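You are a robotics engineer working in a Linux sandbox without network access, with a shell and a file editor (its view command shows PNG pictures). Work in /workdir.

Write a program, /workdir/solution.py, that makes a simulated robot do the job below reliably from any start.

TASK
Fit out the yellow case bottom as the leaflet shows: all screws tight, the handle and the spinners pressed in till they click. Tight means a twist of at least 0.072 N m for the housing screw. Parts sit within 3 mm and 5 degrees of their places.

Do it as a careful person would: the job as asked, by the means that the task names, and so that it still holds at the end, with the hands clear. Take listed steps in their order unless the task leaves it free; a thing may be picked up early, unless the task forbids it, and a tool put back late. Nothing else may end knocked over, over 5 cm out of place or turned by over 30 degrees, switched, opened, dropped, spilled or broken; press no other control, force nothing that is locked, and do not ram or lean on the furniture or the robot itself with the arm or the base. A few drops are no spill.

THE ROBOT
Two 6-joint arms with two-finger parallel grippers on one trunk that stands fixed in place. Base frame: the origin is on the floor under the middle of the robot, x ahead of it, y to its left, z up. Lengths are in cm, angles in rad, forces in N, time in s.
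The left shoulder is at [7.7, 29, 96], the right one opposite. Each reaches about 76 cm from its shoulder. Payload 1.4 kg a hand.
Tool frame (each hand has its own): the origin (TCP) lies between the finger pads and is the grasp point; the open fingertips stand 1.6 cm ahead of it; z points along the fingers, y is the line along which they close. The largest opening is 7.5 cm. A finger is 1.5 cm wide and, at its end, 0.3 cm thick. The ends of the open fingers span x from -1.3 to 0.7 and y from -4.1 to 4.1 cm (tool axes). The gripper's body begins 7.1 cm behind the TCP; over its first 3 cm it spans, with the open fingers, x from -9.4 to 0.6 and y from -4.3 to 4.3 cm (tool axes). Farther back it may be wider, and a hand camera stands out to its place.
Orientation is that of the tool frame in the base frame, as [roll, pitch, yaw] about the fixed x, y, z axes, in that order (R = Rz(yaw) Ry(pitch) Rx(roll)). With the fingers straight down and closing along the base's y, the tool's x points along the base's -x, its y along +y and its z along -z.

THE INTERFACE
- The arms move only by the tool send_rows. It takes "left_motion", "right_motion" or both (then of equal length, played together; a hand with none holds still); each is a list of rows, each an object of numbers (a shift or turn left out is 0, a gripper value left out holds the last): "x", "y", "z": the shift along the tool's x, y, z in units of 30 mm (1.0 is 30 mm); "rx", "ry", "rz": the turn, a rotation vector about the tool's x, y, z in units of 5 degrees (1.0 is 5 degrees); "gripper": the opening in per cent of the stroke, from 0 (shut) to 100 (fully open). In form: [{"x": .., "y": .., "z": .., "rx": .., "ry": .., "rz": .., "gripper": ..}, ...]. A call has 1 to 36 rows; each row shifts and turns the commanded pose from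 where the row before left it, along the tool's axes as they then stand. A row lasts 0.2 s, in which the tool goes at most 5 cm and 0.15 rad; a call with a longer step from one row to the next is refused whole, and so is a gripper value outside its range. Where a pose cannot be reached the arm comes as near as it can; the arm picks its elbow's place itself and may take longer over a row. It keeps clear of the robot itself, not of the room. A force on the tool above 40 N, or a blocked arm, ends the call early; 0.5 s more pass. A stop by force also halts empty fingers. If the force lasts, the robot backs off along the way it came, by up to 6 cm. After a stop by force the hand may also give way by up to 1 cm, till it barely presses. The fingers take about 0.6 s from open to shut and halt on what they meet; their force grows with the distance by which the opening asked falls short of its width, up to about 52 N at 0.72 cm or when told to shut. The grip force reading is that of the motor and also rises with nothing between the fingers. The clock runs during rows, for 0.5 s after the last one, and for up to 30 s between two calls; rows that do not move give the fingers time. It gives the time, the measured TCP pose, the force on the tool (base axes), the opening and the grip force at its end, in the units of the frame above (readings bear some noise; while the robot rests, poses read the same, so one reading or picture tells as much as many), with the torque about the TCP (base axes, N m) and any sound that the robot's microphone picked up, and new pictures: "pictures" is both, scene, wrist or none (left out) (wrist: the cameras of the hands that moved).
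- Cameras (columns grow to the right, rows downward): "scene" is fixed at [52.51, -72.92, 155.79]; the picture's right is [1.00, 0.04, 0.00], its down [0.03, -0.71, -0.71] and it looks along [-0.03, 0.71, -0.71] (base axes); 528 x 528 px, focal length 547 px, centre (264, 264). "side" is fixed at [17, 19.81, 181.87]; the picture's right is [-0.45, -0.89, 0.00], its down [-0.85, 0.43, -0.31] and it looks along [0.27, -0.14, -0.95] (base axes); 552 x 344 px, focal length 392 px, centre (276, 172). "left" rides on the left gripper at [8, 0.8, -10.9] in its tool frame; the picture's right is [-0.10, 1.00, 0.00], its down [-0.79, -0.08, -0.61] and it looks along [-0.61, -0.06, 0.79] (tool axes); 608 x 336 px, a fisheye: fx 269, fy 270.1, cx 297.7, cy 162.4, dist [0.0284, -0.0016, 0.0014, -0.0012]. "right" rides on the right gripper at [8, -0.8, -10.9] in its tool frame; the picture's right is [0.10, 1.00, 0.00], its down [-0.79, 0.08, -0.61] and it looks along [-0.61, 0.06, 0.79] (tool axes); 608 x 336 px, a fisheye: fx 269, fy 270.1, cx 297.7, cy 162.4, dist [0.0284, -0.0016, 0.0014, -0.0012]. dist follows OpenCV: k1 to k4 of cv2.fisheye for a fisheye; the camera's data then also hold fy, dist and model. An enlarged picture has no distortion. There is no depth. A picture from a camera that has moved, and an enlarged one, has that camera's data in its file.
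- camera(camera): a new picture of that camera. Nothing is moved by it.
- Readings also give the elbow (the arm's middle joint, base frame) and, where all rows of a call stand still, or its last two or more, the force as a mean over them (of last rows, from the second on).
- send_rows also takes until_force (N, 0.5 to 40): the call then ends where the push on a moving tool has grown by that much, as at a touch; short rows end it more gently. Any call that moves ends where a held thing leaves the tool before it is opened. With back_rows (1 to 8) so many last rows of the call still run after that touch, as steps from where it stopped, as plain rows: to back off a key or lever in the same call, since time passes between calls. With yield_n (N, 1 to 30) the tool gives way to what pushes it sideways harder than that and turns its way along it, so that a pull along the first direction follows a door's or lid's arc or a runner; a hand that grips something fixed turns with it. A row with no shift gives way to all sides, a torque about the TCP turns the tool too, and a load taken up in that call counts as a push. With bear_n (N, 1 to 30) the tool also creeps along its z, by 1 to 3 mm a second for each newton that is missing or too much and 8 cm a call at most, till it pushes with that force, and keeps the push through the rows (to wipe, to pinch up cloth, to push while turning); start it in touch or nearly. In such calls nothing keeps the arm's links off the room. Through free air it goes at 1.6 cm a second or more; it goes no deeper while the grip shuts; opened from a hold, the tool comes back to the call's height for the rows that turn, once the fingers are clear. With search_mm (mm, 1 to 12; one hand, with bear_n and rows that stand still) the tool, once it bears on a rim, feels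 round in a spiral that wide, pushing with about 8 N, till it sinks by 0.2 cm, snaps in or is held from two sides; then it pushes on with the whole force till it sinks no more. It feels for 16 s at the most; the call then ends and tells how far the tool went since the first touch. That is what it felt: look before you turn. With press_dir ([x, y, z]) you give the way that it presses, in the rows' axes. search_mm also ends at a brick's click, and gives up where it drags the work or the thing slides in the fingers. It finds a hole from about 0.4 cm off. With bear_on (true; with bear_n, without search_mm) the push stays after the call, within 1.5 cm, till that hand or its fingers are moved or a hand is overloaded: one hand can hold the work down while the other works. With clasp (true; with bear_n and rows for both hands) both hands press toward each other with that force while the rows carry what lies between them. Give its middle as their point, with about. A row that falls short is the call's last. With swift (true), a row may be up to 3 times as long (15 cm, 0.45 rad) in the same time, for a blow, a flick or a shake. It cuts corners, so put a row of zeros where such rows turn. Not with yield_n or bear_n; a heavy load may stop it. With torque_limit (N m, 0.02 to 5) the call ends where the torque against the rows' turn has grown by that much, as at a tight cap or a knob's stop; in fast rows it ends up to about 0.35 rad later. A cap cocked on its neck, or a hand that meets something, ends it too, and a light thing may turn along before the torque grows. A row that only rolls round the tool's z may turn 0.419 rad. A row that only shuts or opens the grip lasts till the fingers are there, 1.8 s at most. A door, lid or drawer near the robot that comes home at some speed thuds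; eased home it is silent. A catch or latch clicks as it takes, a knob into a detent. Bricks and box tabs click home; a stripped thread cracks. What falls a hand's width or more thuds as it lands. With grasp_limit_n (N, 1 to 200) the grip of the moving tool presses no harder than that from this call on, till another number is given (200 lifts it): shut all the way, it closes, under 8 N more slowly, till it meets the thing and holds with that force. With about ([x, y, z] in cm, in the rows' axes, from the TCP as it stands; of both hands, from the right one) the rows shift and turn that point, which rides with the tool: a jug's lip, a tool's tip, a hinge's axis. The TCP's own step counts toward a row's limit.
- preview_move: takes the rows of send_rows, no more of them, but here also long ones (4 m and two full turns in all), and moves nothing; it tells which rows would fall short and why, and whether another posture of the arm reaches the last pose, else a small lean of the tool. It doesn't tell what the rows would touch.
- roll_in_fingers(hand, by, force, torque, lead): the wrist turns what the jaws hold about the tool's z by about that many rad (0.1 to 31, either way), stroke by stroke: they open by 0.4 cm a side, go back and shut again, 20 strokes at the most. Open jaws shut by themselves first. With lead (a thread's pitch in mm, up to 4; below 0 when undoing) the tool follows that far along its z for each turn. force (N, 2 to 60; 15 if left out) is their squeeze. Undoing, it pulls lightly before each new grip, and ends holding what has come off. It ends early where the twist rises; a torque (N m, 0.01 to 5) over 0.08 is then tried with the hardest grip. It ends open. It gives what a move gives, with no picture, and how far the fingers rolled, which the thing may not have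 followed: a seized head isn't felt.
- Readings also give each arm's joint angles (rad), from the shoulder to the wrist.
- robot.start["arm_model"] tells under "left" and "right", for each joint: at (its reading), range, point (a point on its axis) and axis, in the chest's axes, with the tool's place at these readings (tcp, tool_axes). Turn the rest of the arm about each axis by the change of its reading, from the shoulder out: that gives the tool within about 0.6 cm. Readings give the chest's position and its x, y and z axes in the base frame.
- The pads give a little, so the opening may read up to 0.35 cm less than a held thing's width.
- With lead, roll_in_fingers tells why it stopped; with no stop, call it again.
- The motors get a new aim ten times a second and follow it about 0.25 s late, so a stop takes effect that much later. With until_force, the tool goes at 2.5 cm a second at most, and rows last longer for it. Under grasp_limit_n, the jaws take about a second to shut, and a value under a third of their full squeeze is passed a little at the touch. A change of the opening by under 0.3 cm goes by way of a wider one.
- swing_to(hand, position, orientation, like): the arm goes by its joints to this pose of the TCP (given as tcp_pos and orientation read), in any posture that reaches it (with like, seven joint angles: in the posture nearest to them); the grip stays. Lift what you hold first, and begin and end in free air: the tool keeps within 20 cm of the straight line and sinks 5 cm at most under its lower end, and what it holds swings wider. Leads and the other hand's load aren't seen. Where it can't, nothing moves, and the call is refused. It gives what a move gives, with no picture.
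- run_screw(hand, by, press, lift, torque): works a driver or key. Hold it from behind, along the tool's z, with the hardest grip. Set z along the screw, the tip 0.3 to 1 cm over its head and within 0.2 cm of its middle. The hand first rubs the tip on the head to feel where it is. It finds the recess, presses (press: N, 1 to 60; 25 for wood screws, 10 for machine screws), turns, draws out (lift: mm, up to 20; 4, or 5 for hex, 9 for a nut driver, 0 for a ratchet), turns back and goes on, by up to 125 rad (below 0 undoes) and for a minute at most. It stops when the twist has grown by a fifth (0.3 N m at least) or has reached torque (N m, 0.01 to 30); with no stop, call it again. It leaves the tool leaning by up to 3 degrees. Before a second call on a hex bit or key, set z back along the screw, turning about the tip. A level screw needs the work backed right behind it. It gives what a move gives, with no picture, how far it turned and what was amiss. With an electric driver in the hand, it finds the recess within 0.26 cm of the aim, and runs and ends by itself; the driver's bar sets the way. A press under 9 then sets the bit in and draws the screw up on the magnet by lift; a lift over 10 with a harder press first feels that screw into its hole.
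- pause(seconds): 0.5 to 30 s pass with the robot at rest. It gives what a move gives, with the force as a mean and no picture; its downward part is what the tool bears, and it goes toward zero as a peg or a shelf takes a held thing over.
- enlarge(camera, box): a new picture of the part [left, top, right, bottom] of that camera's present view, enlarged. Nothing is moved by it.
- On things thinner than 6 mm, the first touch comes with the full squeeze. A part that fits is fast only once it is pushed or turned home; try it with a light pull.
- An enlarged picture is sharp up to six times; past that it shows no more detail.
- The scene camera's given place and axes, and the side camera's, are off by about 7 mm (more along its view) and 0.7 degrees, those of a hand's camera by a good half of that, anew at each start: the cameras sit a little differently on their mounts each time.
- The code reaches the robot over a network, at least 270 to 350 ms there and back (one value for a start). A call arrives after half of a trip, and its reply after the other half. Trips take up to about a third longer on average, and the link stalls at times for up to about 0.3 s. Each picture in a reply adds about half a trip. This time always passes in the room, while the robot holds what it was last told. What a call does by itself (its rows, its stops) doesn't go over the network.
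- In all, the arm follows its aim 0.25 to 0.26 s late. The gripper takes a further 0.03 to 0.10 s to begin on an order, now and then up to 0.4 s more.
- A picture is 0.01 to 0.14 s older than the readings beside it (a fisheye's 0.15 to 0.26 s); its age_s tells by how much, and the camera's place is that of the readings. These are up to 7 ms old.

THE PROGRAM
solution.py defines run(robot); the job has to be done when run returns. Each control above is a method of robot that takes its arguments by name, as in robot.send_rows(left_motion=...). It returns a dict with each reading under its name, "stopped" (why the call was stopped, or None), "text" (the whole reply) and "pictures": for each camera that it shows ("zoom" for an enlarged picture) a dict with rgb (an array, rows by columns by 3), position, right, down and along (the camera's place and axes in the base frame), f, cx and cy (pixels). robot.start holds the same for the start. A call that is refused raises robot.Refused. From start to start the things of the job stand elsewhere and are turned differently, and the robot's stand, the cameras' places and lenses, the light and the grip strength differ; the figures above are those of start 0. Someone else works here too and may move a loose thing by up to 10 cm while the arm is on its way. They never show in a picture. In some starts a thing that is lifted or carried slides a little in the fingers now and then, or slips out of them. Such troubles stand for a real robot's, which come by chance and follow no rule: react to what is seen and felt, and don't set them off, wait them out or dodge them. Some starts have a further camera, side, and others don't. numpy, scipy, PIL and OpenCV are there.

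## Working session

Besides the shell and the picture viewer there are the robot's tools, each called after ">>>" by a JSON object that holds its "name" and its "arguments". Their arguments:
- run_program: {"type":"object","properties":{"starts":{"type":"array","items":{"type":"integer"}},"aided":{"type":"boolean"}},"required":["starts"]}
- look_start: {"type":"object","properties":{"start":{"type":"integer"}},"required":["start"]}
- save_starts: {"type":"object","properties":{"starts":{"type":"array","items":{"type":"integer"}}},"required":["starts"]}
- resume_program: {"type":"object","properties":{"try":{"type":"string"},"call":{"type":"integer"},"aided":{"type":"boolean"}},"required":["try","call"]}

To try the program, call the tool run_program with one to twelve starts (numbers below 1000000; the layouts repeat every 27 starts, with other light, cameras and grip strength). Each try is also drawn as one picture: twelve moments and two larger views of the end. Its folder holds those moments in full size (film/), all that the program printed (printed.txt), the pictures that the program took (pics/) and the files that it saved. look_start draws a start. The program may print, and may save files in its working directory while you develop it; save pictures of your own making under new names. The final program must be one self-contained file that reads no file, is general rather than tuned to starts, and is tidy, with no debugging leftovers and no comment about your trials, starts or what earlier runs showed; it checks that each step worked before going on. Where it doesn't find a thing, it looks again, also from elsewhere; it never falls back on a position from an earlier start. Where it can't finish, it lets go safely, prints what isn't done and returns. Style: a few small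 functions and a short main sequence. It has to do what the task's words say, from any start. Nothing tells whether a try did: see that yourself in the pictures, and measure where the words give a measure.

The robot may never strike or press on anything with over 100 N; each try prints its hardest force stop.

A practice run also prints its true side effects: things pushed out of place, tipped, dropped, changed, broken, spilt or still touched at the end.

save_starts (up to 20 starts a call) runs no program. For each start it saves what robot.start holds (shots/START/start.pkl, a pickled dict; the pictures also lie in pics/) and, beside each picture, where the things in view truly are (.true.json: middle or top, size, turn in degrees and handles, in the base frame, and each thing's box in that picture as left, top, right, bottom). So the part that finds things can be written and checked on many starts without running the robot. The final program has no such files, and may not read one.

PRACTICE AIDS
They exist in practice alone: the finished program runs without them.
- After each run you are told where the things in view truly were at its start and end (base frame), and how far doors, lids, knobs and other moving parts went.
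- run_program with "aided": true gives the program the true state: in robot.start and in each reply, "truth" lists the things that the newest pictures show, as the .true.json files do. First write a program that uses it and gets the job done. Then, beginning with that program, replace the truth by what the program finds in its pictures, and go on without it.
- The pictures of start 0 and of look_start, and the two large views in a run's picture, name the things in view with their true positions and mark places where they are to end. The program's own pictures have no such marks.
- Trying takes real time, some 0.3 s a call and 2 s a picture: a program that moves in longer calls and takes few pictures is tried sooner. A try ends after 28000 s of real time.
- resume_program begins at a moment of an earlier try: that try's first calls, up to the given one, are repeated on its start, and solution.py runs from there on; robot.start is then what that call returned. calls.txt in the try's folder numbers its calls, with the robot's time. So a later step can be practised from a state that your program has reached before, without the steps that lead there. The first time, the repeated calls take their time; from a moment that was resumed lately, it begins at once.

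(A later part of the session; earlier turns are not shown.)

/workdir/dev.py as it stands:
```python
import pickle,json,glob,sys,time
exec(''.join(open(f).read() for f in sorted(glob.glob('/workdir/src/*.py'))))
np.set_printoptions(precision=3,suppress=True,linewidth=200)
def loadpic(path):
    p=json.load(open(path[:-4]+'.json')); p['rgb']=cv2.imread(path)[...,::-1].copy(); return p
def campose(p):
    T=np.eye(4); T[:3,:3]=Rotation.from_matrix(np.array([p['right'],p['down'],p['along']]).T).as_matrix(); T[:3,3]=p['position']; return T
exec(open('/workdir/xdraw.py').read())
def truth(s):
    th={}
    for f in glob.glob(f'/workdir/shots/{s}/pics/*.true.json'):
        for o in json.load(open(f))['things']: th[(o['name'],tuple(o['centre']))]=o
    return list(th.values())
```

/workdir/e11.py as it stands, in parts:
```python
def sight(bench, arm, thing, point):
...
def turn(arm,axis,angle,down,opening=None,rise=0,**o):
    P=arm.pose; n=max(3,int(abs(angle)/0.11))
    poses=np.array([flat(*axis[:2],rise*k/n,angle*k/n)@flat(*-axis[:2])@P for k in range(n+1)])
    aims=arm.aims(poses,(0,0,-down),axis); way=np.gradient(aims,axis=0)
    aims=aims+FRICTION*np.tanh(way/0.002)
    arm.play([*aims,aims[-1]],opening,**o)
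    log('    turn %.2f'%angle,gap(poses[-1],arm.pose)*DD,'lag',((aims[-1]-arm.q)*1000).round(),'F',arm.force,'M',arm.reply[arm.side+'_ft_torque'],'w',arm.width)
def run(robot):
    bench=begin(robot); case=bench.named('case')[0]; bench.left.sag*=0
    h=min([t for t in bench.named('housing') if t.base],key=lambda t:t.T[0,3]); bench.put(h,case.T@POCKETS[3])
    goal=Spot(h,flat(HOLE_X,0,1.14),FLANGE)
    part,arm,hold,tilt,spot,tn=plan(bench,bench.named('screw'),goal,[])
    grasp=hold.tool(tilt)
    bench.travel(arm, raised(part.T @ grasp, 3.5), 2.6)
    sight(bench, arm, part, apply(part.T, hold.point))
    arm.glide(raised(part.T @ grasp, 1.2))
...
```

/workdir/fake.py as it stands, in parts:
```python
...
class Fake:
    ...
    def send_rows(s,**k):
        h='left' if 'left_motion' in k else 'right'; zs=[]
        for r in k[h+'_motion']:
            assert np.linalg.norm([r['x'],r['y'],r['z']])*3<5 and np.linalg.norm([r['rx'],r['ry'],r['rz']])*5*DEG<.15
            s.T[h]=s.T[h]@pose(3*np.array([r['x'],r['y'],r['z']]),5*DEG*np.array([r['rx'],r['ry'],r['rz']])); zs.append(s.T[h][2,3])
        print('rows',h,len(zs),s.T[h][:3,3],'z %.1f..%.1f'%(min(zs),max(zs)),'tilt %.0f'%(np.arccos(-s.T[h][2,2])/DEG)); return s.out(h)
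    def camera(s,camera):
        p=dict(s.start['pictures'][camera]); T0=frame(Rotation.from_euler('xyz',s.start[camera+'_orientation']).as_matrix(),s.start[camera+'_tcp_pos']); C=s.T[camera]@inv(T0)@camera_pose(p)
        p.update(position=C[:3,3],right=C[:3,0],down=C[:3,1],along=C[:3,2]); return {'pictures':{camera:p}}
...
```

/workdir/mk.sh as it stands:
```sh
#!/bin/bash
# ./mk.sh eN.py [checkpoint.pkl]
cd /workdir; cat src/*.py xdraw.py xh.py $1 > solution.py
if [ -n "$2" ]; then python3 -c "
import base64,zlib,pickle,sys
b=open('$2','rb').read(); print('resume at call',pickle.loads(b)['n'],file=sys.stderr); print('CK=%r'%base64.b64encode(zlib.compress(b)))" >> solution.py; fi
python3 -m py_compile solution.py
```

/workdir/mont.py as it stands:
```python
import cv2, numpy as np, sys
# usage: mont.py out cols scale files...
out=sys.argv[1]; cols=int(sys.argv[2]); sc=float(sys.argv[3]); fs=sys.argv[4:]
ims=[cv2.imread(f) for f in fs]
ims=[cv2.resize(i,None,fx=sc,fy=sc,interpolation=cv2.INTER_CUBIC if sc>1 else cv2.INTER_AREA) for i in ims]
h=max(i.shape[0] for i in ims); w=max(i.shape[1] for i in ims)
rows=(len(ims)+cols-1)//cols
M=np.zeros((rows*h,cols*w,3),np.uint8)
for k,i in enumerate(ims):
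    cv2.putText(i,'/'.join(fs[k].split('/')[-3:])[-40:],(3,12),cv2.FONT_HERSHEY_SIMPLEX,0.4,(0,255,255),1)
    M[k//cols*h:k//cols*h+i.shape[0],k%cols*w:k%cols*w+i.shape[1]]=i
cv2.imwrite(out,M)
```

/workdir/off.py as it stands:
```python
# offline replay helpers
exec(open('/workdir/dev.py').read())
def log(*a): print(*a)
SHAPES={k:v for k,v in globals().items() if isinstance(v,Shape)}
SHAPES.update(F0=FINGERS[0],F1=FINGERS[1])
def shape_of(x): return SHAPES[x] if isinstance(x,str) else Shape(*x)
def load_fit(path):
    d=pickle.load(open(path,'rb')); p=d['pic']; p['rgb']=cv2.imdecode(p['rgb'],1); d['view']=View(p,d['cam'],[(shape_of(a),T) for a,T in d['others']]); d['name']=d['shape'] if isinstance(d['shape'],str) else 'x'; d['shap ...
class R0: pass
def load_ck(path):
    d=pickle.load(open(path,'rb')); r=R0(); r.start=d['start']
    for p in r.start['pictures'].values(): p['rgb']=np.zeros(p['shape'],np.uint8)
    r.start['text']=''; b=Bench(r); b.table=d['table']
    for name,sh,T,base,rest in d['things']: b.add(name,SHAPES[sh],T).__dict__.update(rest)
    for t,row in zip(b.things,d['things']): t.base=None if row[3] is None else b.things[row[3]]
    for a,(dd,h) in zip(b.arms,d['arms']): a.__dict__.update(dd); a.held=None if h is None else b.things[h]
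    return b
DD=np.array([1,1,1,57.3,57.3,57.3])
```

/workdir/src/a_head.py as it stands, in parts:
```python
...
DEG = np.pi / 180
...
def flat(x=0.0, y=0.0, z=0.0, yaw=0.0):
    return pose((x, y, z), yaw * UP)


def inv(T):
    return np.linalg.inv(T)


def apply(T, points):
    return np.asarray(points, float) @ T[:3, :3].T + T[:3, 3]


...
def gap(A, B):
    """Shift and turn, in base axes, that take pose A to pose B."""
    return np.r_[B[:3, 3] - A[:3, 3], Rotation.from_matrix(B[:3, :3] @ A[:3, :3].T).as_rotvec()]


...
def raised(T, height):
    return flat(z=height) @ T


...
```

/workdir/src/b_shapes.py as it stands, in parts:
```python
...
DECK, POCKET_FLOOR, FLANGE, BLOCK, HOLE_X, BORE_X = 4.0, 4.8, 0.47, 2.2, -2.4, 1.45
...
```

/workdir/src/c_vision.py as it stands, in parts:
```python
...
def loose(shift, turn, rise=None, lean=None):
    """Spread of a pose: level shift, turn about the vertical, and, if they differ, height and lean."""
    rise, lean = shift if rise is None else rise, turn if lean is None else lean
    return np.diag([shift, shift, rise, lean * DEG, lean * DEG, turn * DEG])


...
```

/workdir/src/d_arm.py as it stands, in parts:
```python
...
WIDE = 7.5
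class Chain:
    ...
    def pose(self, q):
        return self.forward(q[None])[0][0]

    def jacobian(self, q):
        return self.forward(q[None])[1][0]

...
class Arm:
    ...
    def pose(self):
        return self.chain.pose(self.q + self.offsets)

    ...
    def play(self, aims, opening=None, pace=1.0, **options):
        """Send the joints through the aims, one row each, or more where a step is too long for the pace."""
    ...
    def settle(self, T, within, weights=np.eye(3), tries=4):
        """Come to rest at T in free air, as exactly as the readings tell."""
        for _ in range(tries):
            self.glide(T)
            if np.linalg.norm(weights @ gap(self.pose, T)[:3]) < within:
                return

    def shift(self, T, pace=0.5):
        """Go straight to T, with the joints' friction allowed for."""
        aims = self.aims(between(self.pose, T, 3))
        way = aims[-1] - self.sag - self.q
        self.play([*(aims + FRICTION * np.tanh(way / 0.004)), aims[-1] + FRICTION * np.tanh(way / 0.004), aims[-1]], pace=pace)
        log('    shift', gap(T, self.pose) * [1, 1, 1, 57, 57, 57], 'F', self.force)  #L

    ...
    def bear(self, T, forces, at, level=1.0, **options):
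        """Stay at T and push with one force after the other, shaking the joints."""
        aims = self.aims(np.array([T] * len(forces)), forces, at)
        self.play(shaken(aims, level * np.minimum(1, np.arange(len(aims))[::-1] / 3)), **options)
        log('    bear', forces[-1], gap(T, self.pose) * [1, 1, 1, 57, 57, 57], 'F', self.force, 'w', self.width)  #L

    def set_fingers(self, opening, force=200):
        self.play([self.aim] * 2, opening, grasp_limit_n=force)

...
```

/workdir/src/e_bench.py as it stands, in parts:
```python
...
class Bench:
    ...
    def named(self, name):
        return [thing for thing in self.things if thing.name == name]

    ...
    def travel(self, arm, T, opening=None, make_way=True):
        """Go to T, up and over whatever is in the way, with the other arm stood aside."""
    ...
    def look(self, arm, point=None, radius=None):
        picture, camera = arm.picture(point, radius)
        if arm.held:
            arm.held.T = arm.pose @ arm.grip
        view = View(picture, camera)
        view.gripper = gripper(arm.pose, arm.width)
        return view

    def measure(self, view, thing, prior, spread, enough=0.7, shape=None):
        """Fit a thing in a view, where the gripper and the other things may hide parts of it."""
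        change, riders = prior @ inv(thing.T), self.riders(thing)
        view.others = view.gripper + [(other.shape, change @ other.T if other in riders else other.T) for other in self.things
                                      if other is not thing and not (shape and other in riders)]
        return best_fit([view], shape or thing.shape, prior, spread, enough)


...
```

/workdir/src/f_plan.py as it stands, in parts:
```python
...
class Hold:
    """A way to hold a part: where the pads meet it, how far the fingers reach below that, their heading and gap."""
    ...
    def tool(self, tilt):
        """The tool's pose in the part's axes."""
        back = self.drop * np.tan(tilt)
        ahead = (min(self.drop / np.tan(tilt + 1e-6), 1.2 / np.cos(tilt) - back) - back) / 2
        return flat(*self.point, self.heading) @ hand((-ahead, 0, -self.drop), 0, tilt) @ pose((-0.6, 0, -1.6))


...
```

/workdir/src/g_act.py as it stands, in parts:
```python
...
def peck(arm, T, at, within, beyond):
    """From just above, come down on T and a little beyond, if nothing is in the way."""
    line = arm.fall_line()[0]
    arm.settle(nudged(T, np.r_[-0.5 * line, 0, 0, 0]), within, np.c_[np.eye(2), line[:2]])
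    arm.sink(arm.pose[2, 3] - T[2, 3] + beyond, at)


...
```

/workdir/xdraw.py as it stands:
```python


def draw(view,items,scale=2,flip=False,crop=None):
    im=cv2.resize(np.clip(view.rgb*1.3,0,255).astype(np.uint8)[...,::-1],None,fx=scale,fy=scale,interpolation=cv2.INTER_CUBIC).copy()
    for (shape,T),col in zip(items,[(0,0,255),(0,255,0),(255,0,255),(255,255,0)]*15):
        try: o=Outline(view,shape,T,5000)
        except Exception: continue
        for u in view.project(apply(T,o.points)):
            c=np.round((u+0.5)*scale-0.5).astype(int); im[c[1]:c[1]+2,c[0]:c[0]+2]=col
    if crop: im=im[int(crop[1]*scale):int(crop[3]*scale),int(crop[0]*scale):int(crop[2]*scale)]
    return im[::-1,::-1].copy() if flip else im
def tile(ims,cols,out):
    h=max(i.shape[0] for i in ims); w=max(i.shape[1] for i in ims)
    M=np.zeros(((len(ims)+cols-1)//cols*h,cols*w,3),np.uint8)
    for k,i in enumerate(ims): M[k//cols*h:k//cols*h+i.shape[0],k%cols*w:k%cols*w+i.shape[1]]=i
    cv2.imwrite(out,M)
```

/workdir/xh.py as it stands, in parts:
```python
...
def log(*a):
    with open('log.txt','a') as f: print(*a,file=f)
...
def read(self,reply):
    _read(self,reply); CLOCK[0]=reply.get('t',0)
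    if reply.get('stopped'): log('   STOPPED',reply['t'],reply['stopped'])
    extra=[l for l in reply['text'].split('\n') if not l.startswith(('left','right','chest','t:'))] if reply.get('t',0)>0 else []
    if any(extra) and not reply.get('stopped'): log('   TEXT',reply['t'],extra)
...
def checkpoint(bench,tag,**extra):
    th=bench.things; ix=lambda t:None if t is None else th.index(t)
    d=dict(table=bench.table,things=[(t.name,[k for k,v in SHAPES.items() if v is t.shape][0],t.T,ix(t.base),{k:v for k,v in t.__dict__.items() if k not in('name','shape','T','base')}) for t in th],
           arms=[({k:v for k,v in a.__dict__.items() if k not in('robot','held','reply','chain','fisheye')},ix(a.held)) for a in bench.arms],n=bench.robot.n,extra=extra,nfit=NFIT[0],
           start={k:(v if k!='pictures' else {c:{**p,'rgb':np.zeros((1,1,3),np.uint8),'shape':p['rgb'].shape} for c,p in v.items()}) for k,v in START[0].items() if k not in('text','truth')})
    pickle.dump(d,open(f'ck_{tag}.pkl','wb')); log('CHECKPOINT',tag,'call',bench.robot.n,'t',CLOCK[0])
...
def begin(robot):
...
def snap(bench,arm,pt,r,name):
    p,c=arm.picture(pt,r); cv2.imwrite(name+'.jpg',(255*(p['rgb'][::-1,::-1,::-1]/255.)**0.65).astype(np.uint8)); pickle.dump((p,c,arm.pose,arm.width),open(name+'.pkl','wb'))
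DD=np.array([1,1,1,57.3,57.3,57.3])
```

View /workdir/pics/m.png

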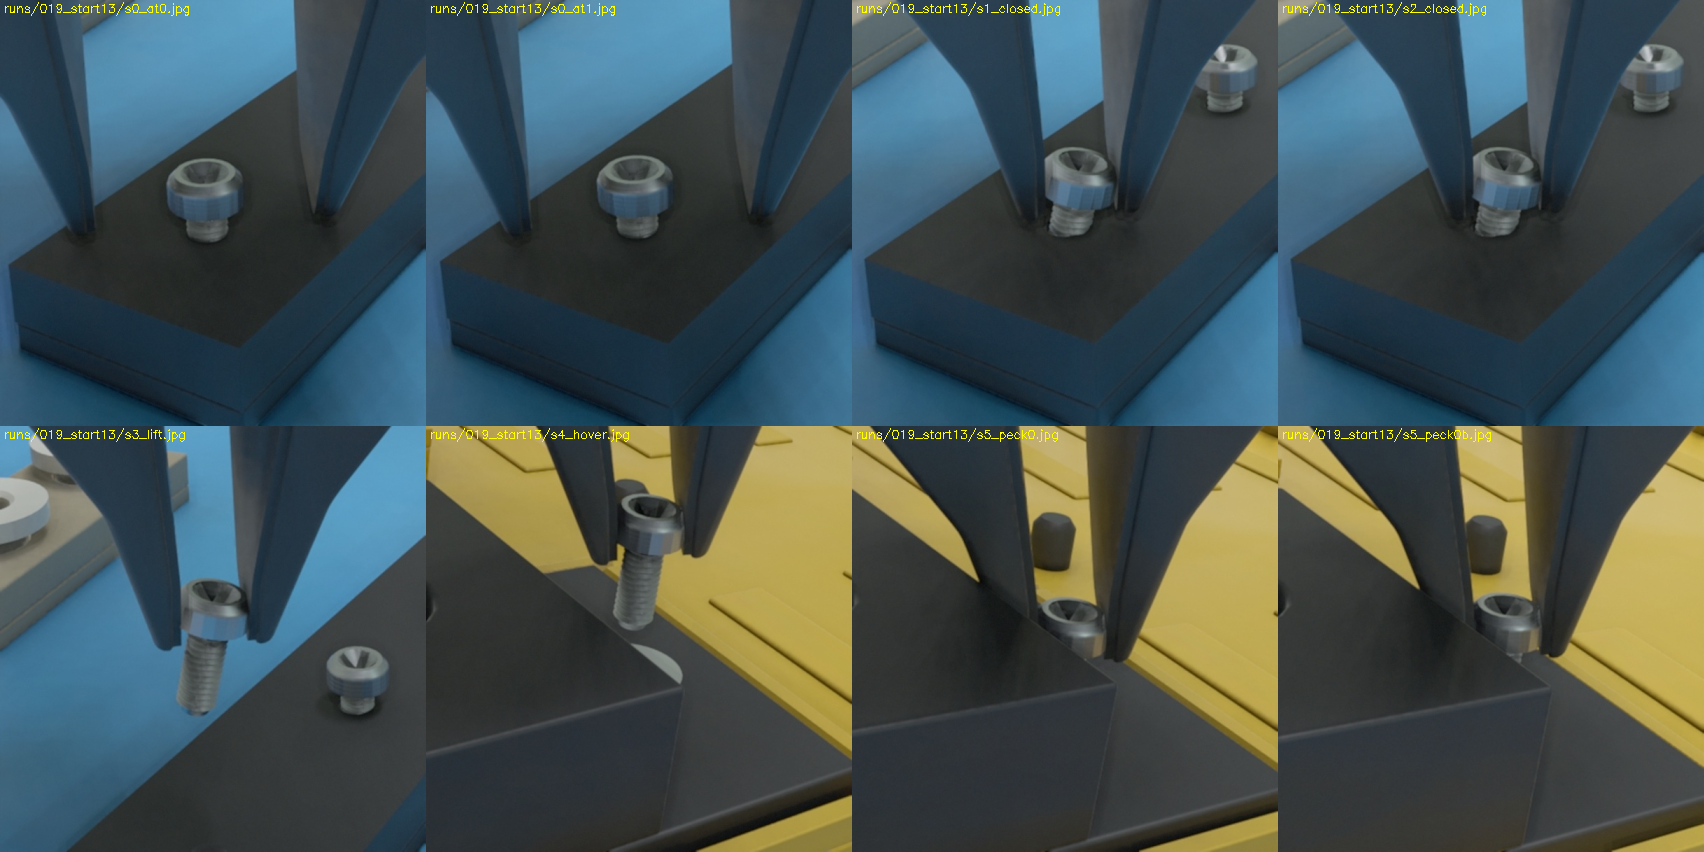

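```bash
cd /workdir
python3 - <<'EOF'
s=open('e11.py').read()
open('e12.py','w').write(s[:s.index('def run(')]+'''
def tr(bench):
    r=bench.robot.camera(camera='left')
    for o in r.get('truth',[]):
        if ('screw' in o['name'] and o['centre'][2]>77) or 'case' in o['name']: log('   TRUTH',o['name'],o['centre'],o['yaw'],o['tilt'],o['foot_top_z'])
def run(robot):
    bench=begin(robot); arm=bench.left; part=arm.held
    h=min([t for t in bench.named('housing') if t.base],key=lambda t:t.T[0,3]); hole=apply(h.T,(HOLE_X,0,FLANGE))
    axis=apply(arm.pose@arm.grip,(0,0,.15)); log(hole,axis); tr(bench)
    turn(arm,axis,0.95,2); snap(bench,arm,hole,2,'t0'); tr(bench)
    axis=apply(arm.pose@arm.grip,(0,0,.15))
    turn(arm,axis,-0.9,5); snap(bench,arm,hole,2,'t1'); tr(bench); checkpoint(bench,'turned')
    P=arm.pose; arm.bear(P,[(0,0,0)]*4,axis,.7); arm.set_fingers(1.6); log('opened',gap(P,arm.pose)*DD); snap(bench,arm,hole,2,'t2'); tr(bench)
    part.T=h.T@flat(HOLE_X,0,1.14); arm.held=None; part.base=h
    hold=Hold((0,0,.15),.5,0,.9)
    for k in range(3):
        T=flat(*part.T[:3,3],25*DEG)@hold.tool(30*DEG)
        bench.travel(arm,raised(T,1.5),1.8); sight(bench,arm,part,hole); snap(bench,arm,hole,2,f't3_{k}a')
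        T=flat(*part.T[:3,3],25*DEG)@hold.tool(30*DEG)
        arm.settle(T,0.1); P=arm.pose; arm.set_fingers(0,20); log('closed',arm.width,gap(P,arm.pose)*DD); snap(bench,arm,hole,2,f't3_{k}b')
        turn(arm,apply(arm.pose@inv(hold.tool(30*DEG)),(0,0,.15)),-0.85,5); snap(bench,arm,hole,2,f't3_{k}c'); tr(bench); checkpoint(bench,f'turned{k}')
        P=arm.pose; arm.bear(P,[(0,0,0)]*4,axis,.7); arm.set_fingers(1.6); log('opened',gap(P,arm.pose)*DD); arm.shift(raised(arm.pose,1.5))
''')
EOF
./mk.sh e12.py runs/019_start13/ck_peck0.pkl
```

```text
resume at call 149
```

>>> {"name": "resume_program", "arguments": {"try": "019_start13", "call": 149, "aided": true}}

```text
start 13: the program ran to its end; ended at 413 s after 58 calls; force stops 0; side effects: none; picture: runs/020_start13/film.png
truly, at the start (base frame, cm): case bottom middle [55.7, 1.4, 76.6], turned -92.0 degrees; swivel bush middle [46.6, -19.5, 75.2], turned -88.0 degrees; swivel bush middle [46.7, -23.5, 75.2], turned -88.0 degrees; wheel housing middle [54.9, 27.5, 75.1], turned -84.0 degrees; wheel housing middle [49.3, 38.5, 75.1], turned 126.0 degrees; swivel bush middle [46.8, -27.5, 75.2], turned -88.0 degrees; wheel housing middle [67.1, 28.6, 75.1], turned -89.0 degrees; swivel bush middle [46.9, -31.5, 75.2], turned -88.0 degrees; wheel housing middle [68.3, 37.8, 75.1], turned 92.0 degrees; housing screw middle [38.4, -20.9, 75.2], turned -97.0 degrees; twin spinner middle [56.6, -21.9, 78.3], turned -112.0 degrees; housing screw middle [37.9, -24.9, 75.2], turned -97.0 degrees; twin spinner middle [53.3, -30.3, 78.3], turned -112.0 degrees; housing screw middle [37.5, -28.8, 75.2], turned -97.0 degrees; twin spinner middle [65.0, -25.3, 78.3], turned -112.0 degrees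; housing screw middle [37.0, -32.8, 75.2], turned -97.0 degrees
truly, at the end (base frame, cm): case bottom middle [55.7, 1.8, 76.6], turned -93.0 degrees; swivel bush middle [46.6, -19.5, 75.2], turned -88.0 degrees; swivel bush middle [46.7, -23.5, 75.2], turned -88.0 degrees; wheel housing middle [54.9, 27.5, 75.1], turned -84.0 degrees; wheel housing middle [62.4, 13.3, 79.9], turned 87.0 degrees; swivel bush middle [46.8, -27.5, 75.2], turned -88.0 degrees; wheel housing middle [67.1, 28.6, 75.1], turned -89.0 degrees; swivel bush middle [46.9, -31.5, 75.2], turned -88.0 degrees; wheel housing middle [50.1, 14.0, 79.9], turned 87.0 degrees; housing screw middle [50.0, 11.5, 79.3], turned 129.0 degrees; twin spinner middle [56.6, -21.9, 78.3], turned -112.0 degrees; housing screw middle [37.9, -24.8, 75.2], turned -96.0 degrees; twin spinner middle [53.3, -30.3, 78.3], turned -112.0 degrees; housing screw middle [37.5, -28.7, 75.2], turned -96.0 degrees; twin spinner middle [65.0, -25.3, 78.3], turned -112.0 degrees; housing screw middle [37.0, -32.7, 75.2], turned -96.0 degrees
```

```bash
cd /workdir; cat runs/020_start13/log.txt; python3 mont.py pics/m.png 4 0.6 runs/020_start13/t*.jpg
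```

```text
[49.99 12.46 79.16] [49.91 12.31 79.85]
   TRUTH case bottom [55.4, 1.5, 76.6] -92.0 0 [74.0, 79.2]
   TRUTH housing screw [49.4, 11.2, 79.6] -72.0 4 [78.7, 80.4]
    turn 0.95 [-0.04  0.11 -0.16  0.86  0.28 -0.01] lag [ 5. 29. -4. 19. -6.  9.] F [-3.3  2.   4. ] M [0.04, -0.01, 0.02] w 0.81
   TRUTH case bottom [55.3, 1.6, 76.6] -92.0 0 [74.0, 79.2]
   TRUTH housing screw [49.4, 11.2, 79.4] -19.0 0 [78.6, 80.2]
    turn -0.90 [-0.06  0.08 -0.08  0.72  0.2   0.71] lag [-10.  52.   1.  49.  -7. -20.] F [-2.   0.5  4.9] M [0.29, -0.1, 0.21] w 0.8
   TRUTH case bottom [55.3, 1.6, 76.6] -92.0 0 [74.0, 79.2]
   TRUTH housing screw [49.4, 11.2, 79.4] -69.0 0 [78.6, 80.2]
CHECKPOINT turned call 156 t 319.2
    bear (0, 0, 0) [ 0.03 -0.1   0.18 -0.04 -0.11 -0.11] F [-2.8  0.   0.2] w 0.8
opened [-0.03 -0.25  0.27 -0.51 -0.   -0.31]
   TRUTH case bottom [55.4, 1.7, 76.6] -92.0 0 [74.0, 79.2]
   TRUTH housing screw [49.5, 11.3, 79.4] -69.0 0 [78.6, 80.2]
   fit050 CASE t=327 m=0.59 d [-0.07  0.08 -0.   -0.15 -0.12 -0.32] sd [0.02 0.01 0.02] 1.2s
   fit051 HOUSING t=327 m=0.76 d [-0.01  0.07 -0.01 -0.38 -0.26  0.51] sd [0.02 0.01 0.01] 0.2s
   fit052 SCREW t=327 m=0.55 d [-0.32 -0.18 -0.03  0.01 -0.05 -0.  ] sd [0.04 0.02 0.03] 0.6s
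    glide [-0.14  0.1   0.14  0.    0.19  0.09] sag [ 1.  2. -8. -3.  1. -1.] F [-0.5 -0.4  0.2]
    glide [ 0.05 -0.16 -0.01  0.03  0.14 -0.13] sag [ 0. -0. -4. -5.  1. -1.] F [-0.4 -1.4 -0.3]
    glide [ 0.08 -0.03 -0.05 -0.04 -0.08 -0.16] sag [ 1. -1. -4. -4.  2.  0.] F [-1.5  0.4 -0.6]
closed 0.8 [-0.07  0.11  0.02  0.18  0.21  0.08]
    turn -0.85 [-0.07  0.34 -0.06  0.61  0.34  0.37] lag [ -3.  15.  26.  21. -14.  -6.] F [1.5 0.4 5. ] M [0.02, -0.02, 0.04] w 0.8
   TRUTH case bottom [55.5, 1.7, 76.6] -92.0 0 [74.0, 79.2]
   TRUTH housing screw [49.6, 11.3, 79.4] -122.0 0 [78.6, 80.2]
CHECKPOINT turned0 call 172 t 345.8
    bear (0, 0, 0) [ 0.03 -0.07  0.1   0.04 -0.02  0.03] F [-0.4 -0.2  0. ] w 0.8
opened [ 0.04 -0.15  0.1  -0.09  0.04 -0.06]
    shift [ 0.29 -0.18  0.48 -0.34 -0.54 -0.06] F [-1.3  0.  -0.2]
   fit053 CASE t=355 m=0.64 d [ 0.05  0.03  0.02 -0.02 -0.   -0.23] sd [0.02 0.01 0.02] 1.1s
   fit054 HOUSING t=355 m=0.80 d [ 0.04 -0.   -0.   -0.03 -0.15 -0.2 ] sd [0.02 0.01 0.01] 0.2s
   fit055 SCREW t=355 m=0.51 d [-0.06 -0.01 -0.    0.01 -0.04  0.01] sd [0.04 0.02 0.03] 0.8s
    glide [ 0.09 -0.16 -0.05 -0.18 -0.03  0.13] sag [ 0. -3. -1. -5.  2. -1.] F [-1.1  1.5  0.1]
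    glide [-0.08  0.06  0.02 -0.08  0.03 -0.1 ] sag [ 0. -1. -4. -4.  3. -0.] F [-0.4 -0.3 -0.6]
    glide [-0.09 -0.02 -0.11 -0.04  0.04 -0.07] sag [ 0. -1. -5. -2.  3. -0.] F [-0.2  0.3  0.1]
    glide [-0.09  0.04 -0.12 -0.02  0.24  0.04] sag [ 0. -1. -6. -2.  4. -1.] F [-0.7  0.3 -1.2]
closed 0.77 [ 0.02 -0.02  0.02 -0.02 -0.07 -0.03]
    turn -0.85 [-0.06  0.42 -0.08  0.42  0.17  0.54] lag [ -1.  19.  16.  31. -10.  -8.] F [ 1.5 -0.7  5.3] M [0.02, -0.01, 0.06] w 0.77
   TRUTH case bottom [55.5, 1.7, 76.6] -92.0 0 [74.0, 79.2]
   TRUTH housing screw [49.7, 11.4, 79.3] 180.0 0 [78.5, 80.1]
CHECKPOINT turned1 call 188 t 376.2
    bear (0, 0, 0) [ 0.07 -0.05  0.05 -0.06 -0.41  0.06] F [-0.6 -0.9 -0.7] w 0.77
opened [ 0.03 -0.18  0.09 -0.36 -0.35 -0.11]
    shift [ 0.31 -0.14  0.45 -0.31 -0.74  0.  ] F [ 0.5 -1.4  0.4]
   fit056 CASE t=385 m=0.67 d [ 0.12  0.07 -0.02  0.06 -0.   -0.33] sd [0.02 0.01 0.02] 1.1s
   fit057 HOUSING t=385 m=0.84 d [ 0.   -0.   -0.   -0.05 -0.12 -0.07] sd [0.02 0.01 0.01] 0.2s
   fit058 SCREW t=385 m=0.52 d [-0.02 -0.01  0.    0.02 -0.03  0.  ] sd [0.04 0.02 0.03] 0.6s
    glide [ 0.1  -0.    0.17 -0.05 -0.27 -0.1 ] sag [ 0. -0. -6. -2.  4.  0.] F [ 1.2 -1.9  0.1]
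    glide [ 0.02  0.12 -0.07  0.14  0.14 -0.07] sag [ 1. -1. -6. -2.  4.  2.] F [ 0.2 -0.1 -0.5]
    glide [ 0.12 -0.02  0.13 -0.12 -0.12  0.02] sag [ 2. -1. -4. -2.  4.  2.] F [-1.7  0.7  0.5]
    glide [-0.03 -0.02 -0.01  0.04  0.34  0.04] sag [ 2. -2. -1. -6.  5.  1.] F [-0.5  0.8  0. ]
closed 0.74 [ 0.01 -0.04  0.02  0.05 -0.1  -0.11]
    turn -0.85 [-0.08  0.44 -0.08  0.74  0.16  0.77] lag [ -2.  17.  23.  24. -17.  -9.] F [-0.7  0.   6.7] M [0.03, -0.01, 0.0] w 0.74
   TRUTH case bottom [55.7, 1.8, 76.6] -93.0 0 [74.0, 79.2]
   TRUTH housing screw [49.9, 11.5, 79.3] 129.0 0 [78.5, 80.1]
CHECKPOINT turned2 call 204 t 406.3
    bear (0, 0, 0) [ 0.01 -0.09  0.07  0.   -0.12 -0.09] F [-0.8  0.3  0.9] w 0.74
opened [ 0.01 -0.13  0.08 -0.16 -0.12 -0.06]
    shift [ 0.36 -0.31  0.46 -0.31 -0.73 -0.17] F [-1.6  0.   1.3]
```

View /workdir/pics/m.png

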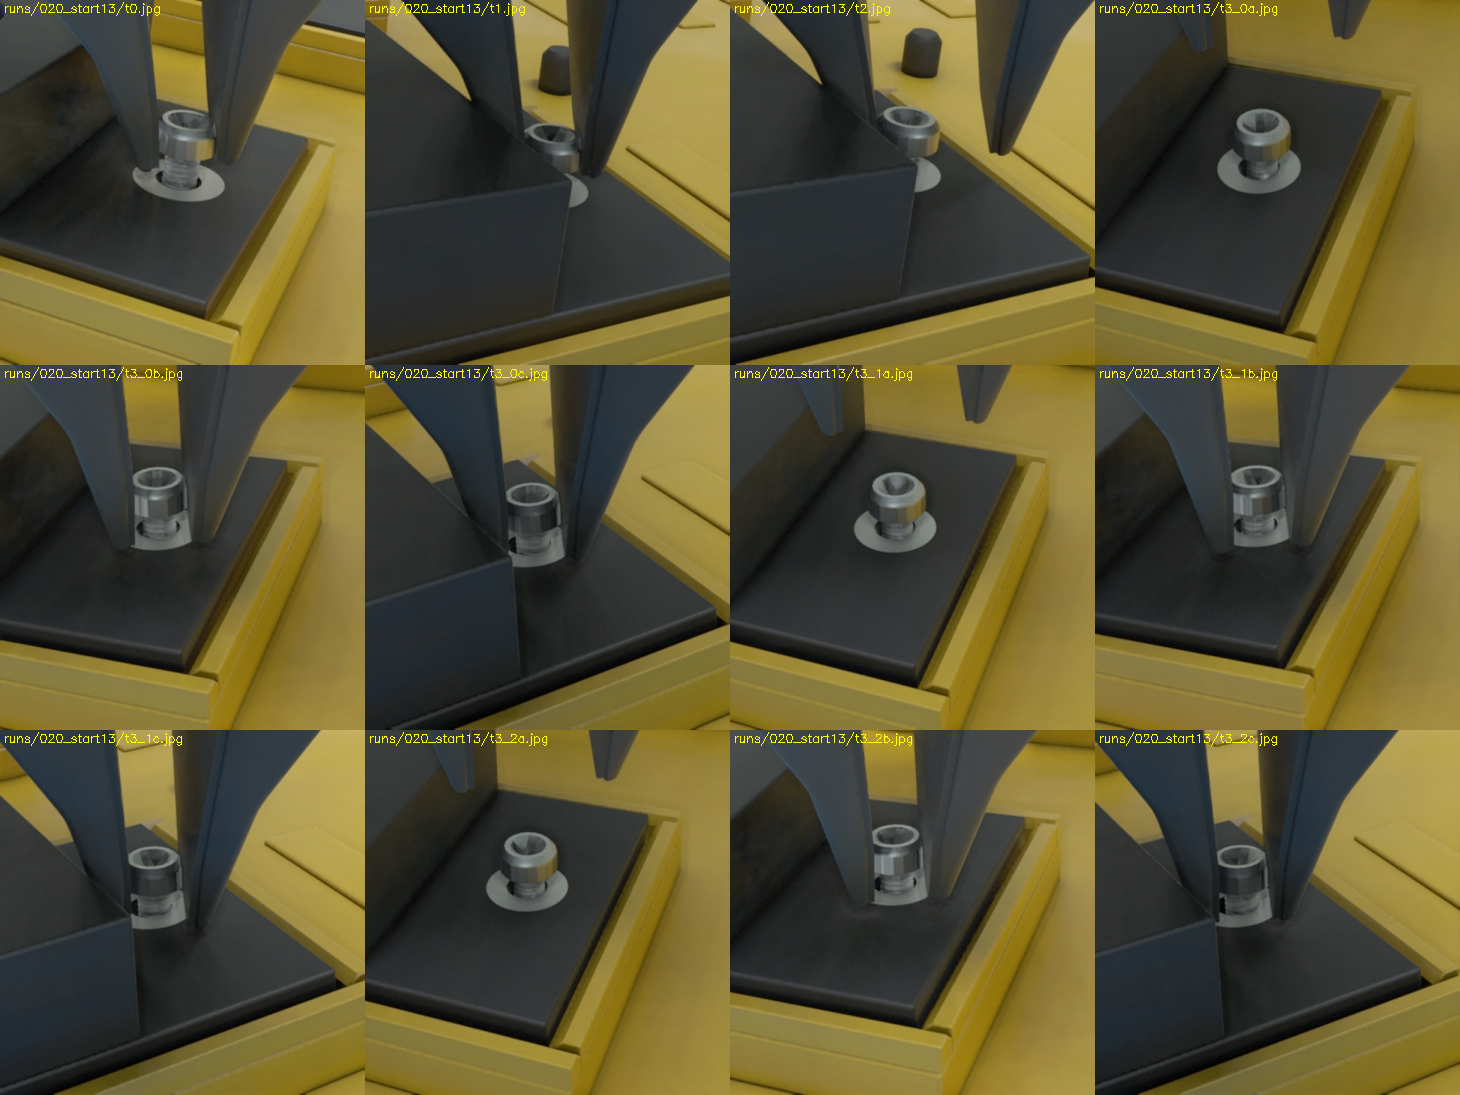

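```bash
cd /workdir
python3 - <<'EOF'
s=open('e12.py').read()
open('e13.py','w').write(s[:s.index('def run(')]+'''
def see_screw(bench,arm,part):
    h=part.base; hole=apply(h.T,(HOLE_X,0,FLANGE)); sight(bench,arm,h,hole)
    v=bench.look(arm,hole,3.5); z=(inv(h.T)@part.T)[2,3]
    T,m,_=bench.measure(v,part,h.T@flat(HOLE_X,0,z),loose(.04,1,.2,.3),.7)
    if m>.3: part.T=T
    log('  screw gap %.2f'%((inv(h.T)@T)[2,3]-FLANGE),(inv(h.T)@T)[:2,3]-(HOLE_X,0),'hole in tool',apply(inv(arm.pose),apply(h.T,(HOLE_X,0,FLANGE))))
def strokes(arm,n,amp,grip,wide=1.5):
    rows=[]; g=lambda w:{'gripper':w/WIDE*100}; k=int(2*amp/0.4)+1
    for _ in range(n): rows+=[g(wide)]+[{'rz':-2*amp/k/(5*DEG)}]*k+[g(grip)]+[{'rz':2*amp/k/(5*DEG)}]*k+[{}]
    arm.read(arm.robot.send_rows(**{arm.side+'_motion':rows},grasp_limit_n=200))
    log('  strokes t',CLOCK[0],'lag',((arm.aim-arm.q)*1000).round(),'F',arm.force,'M',arm.reply[arm.side+'_ft_torque'],'w',arm.width,'gf',arm.reply[arm.side+'_grip_force'])
def run(robot):
    bench=begin(robot); arm=bench.left
    h=min([t for t in bench.named('housing') if t.base],key=lambda t:t.T[0,3]); part=[t for t in bench.named('screw') if t.base is h][0]
    log('j6',arm.chain.jacobian(arm.q)[:,5],arm.pose[:3,2])
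    arm.bear(arm.pose,[(0,0,0)]*4,None,.7); arm.set_fingers(1.5); arm.shift(raised(arm.pose,1.5))
    part.T=h.T@flat(HOLE_X,0,FLANGE+.4)
    hold=Hold((0,0,.55),.3,0,.9); amp=22*DEG
    goal=lambda: flat(*apply(h.T,(HOLE_X,0,FLANGE)),5*DEG)@hold.tool(30*DEG)
    bench.travel(arm,raised(goal(),1.2)); see_screw(bench,arm,part)
    arm.settle(goal(),.1); see_screw(bench,arm,part); snap(bench,arm,part.T[:3,3],2.5,'t00')
    arm.play([arm.aim+np.eye(6)[5]*amp*np.sign(arm.chain.jacobian(arm.q)[3:,5]@arm.pose[:3,2])])
    for k in range(16):
        strokes(arm,3,amp,.7); log('    pos',gap(goal()@flat(yaw=amp),arm.pose)*DD); tr(bench)
        if k%4==3: see_screw(bench,arm,part); snap(bench,arm,part.T[:3,3],2.5,f't{k:02d}'); checkpoint(bench,f'roll{k}')
''')
EOF
./mk.sh e13.py runs/020_start13/ck_turned2.pkl
```

```text
resume at call 204
```

>>> {"name": "resume_program", "arguments": {"try": "020_start13", "call": 204, "aided": true}}

```text
start 13: the program crashed; ended at 460 s after 22 calls; force stops 0; side effects: none; picture: runs/021_start13/film.png
truly, at the start (base frame, cm): case bottom middle [55.7, 1.4, 76.6], turned -92.0 degrees; swivel bush middle [46.6, -19.5, 75.2], turned -88.0 degrees; swivel bush middle [46.7, -23.5, 75.2], turned -88.0 degrees; wheel housing middle [54.9, 27.5, 75.1], turned -84.0 degrees; wheel housing middle [49.3, 38.5, 75.1], turned 126.0 degrees; swivel bush middle [46.8, -27.5, 75.2], turned -88.0 degrees; wheel housing middle [67.1, 28.6, 75.1], turned -89.0 degrees; swivel bush middle [46.9, -31.5, 75.2], turned -88.0 degrees; wheel housing middle [68.3, 37.8, 75.1], turned 92.0 degrees; housing screw middle [38.4, -20.9, 75.2], turned -97.0 degrees; twin spinner middle [56.6, -21.9, 78.3], turned -112.0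 degrees; housing screw middle [37.9, -24.9, 75.2], turned -97.0 degrees; twin spinner middle [53.3, -30.3, 78.3], turned -112.0 degrees; housing screw middle [37.5, -28.8, 75.2], turned -97.0 degrees; twin spinner middle [65.0, -25.3, 78.3], turned -112.0 degrees; housing screw middle [37.0, -32.8, 75.2], turned -97.0 degrees
truly, at the end (base frame, cm): case bottom middle [57.5, 4.6, 76.6], turned -81.0 degrees; swivel bush middle [46.6, -19.5, 75.2], turned -88.0 degrees; swivel bush middle [46.7, -23.5, 75.2], turned -88.0 degrees; wheel housing middle [54.9, 27.5, 75.1], turned -84.0 degrees; wheel housing middle [61.8, 17.2, 79.9], turned 99.0 degrees; swivel bush middle [46.8, -27.5, 75.2], turned -88.0 degrees; wheel housing middle [67.1, 28.6, 75.1], turned -89.0 degrees; swivel bush middle [46.9, -31.5, 75.2], turned -88.0 degrees; wheel housing middle [49.6, 15.4, 79.9], turned 99.0 degrees; housing screw middle [50.0, 12.9, 79.3], turned 49.0 degrees; twin spinner middle [56.6, -21.9, 78.3], turned -112.0 degrees; housing screw middle [37.9, -24.8, 75.2], turned -96.0 degrees; twin spinner middle [53.3, -30.3, 78.3], turned -112.0 degrees; housing screw middle [37.5, -28.7, 75.2], turned -96.0 degrees; twin spinner middle [65.0, -25.3, 78.3], turned -112.0 degrees; housing screw middle [37.0, -32.7, 75.2], turned -96.0 degrees
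Traceback (most recent call last):
  File "solution.py", line 1180, in run
    if k%4==3: see_screw(bench,arm,part); snap(bench,arm,part.T[:3,3],2.5,f't{k:02d}'); checkpoint(bench,f'roll{k}')
               ~~~~~~~~~^^^^^^^^^^^^^^^^
  File "solution.py", line 1157, in see_screw
    h=part.base; hole=apply(h.T,(HOLE_X,0,FLANGE)); sight(bench,arm,h,hole)
                                                    ~~~~~^^^^^^^^^^^^^^^^^^
  File "solution.py", line 1129, in sight
    raise Trouble(f"the {root.name} isn't where it was")
<run_path>.Trouble: the case isn't where it was
```

```bash
cd /workdir; cat runs/021_start13/log.txt; python3 mont.py pics/m.png 3 0.7 runs/021_start13/t*.jpg runs/021_start13/fit06[1-9].jpg
```

```text
j6 [-1.83 -4.01  0.04 -0.44  0.21  0.87] [ 0.46 -0.18 -0.87]
    bear (0, 0, 0) [ 0.01 -0.06  0.11  0.14 -0.19  0.11] F [-1.4  1.2  0.4] w 0.76
    shift [ 0.5  -0.15  0.43 -0.49 -0.91  0.06] F [-0.7 -0.3  0.5]
   fit059 CASE t=414 m=0.64 d [ 0.17  0.03 -0.05  0.29 -0.01 -0.4 ] sd [0.04 0.02 0.03] 1.0s
   fit060 HOUSING t=414 m=0.76 d [ 0.   -0.03 -0.01 -0.08  0.08 -0.03] sd [0.02 0.01 0.01] 0.2s
   fit061 SCREW t=414 m=0.49 d [-0.   -0.06  0.02  0.02 -0.01 -0.  ] sd [0.04 0.01 0.03] 0.5s
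  screw gap 0.42 [-0.06 -0.  ] hole in tool [ 1.37 -0.1   3.28]
    glide [-0.1  -0.06 -0.03 -0.09  0.19 -0.03] sag [ 1. -2. -2. -7.  6.  1.] F [-0.9  0.4 -0.7]
    glide [ 0.17 -0.07 -0.04 -0.16 -0.16  0.02] sag [ 2. -4.  0. -6.  6.  1.] F [-0.6  0.9 -0.7]
    glide [-0.05  0.03 -0.03  0.07  0.1  -0.01] sag [ 2. -4. -0. -6.  6.  1.] F [-1.4  0.7 -0.4]
   fit062 CASE t=427 m=0.68 d [ 0.21  0.09  0.08 -0.15  0.14 -0.06] sd [0.02 0.02 0.02] 1.0s
   fit063 HOUSING t=427 m=0.78 d [ 0.06 -0.05 -0.01 -0.14  0.17  0.31] sd [0.03 0.01 0.01] 0.5s
   fit064 SCREW t=427 m=0.41 d [-0.   -0.01 -0.08 -0.04 -0.02 -0.01] sd [0.04 0.01 0.02] 0.5s
  screw gap 0.34 [-0.01  0.  ] hole in tool [0.24 0.01 1.98]
   STOPPED 437.1 stopped in row 14 (left hand): the held thing left the tool; the commanded pose is now the measured one
  strokes t 437.1 lag [  33.   20.  -22.   21.   16. -317.] F [ 0.9 -0.1  0.4] M [0.02, 0.01, -0.02] w 0.66 gf 0.0
    pos [  0.29   1.42   0.51 -10.32  -2.    17.21]
   TRUTH case bottom [55.5, 2.6, 76.6] -94.0 0 [74.0, 79.2]
   TRUTH housing screw [50.0, 12.4, 79.3] 104.0 0 [78.5, 80.1]
   STOPPED 445.1 stopped in row 21 (left hand): the held thing left the tool; the commanded pose is now the measured one
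  strokes t 445.1 lag [  49.   42.  -39.   27.   27. -363.] F [ 1.3 -0.4  1.4] M [-0.02, -0.01, 0.03] w 0.69 gf 0.1
    pos [  0.36   1.77   1.07 -12.49  -2.48  20.02]
   TRUTH case bottom [57.6, 4.6, 76.6] -81.0 0 [74.0, 79.2]
   TRUTH housing screw [50.0, 13.0, 79.3] 61.0 0 [78.5, 80.1]
  strokes t 452.4 lag [  51.   52.  -48.   32.   31. -376.] F [-2.4  1.2 -0.4] M [-0.01, 0.0, 0.02] w 0.74 gf 0.1
    pos [  0.32   1.8    1.25 -13.18  -2.66  20.69]
   TRUTH case bottom [57.6, 4.6, 76.6] -81.0 0 [74.0, 79.2]
   TRUTH housing screw [50.0, 13.0, 79.3] 50.0 0 [78.5, 80.1]
  strokes t 459.4 lag [  50.   53.  -50.   29.   31. -377.] F [-1.4  0.1  0.5] M [-0.02, -0.02, 0.03] w 0.68 gf 0.1
    pos [  0.22   1.8    1.26 -13.13  -2.55  20.73]
   TRUTH case bottom [57.5, 4.6, 76.6] -81.0 0 [74.0, 79.2]
   TRUTH housing screw [50.0, 12.9, 79.3] 49.0 0 [78.5, 80.1]
   fit065 CASE t=459 m=0.10 d [-0.    0.24 -0.14 -0.04  0.06  0.49] sd [0.08 0.04 0.08] 1.1s
```

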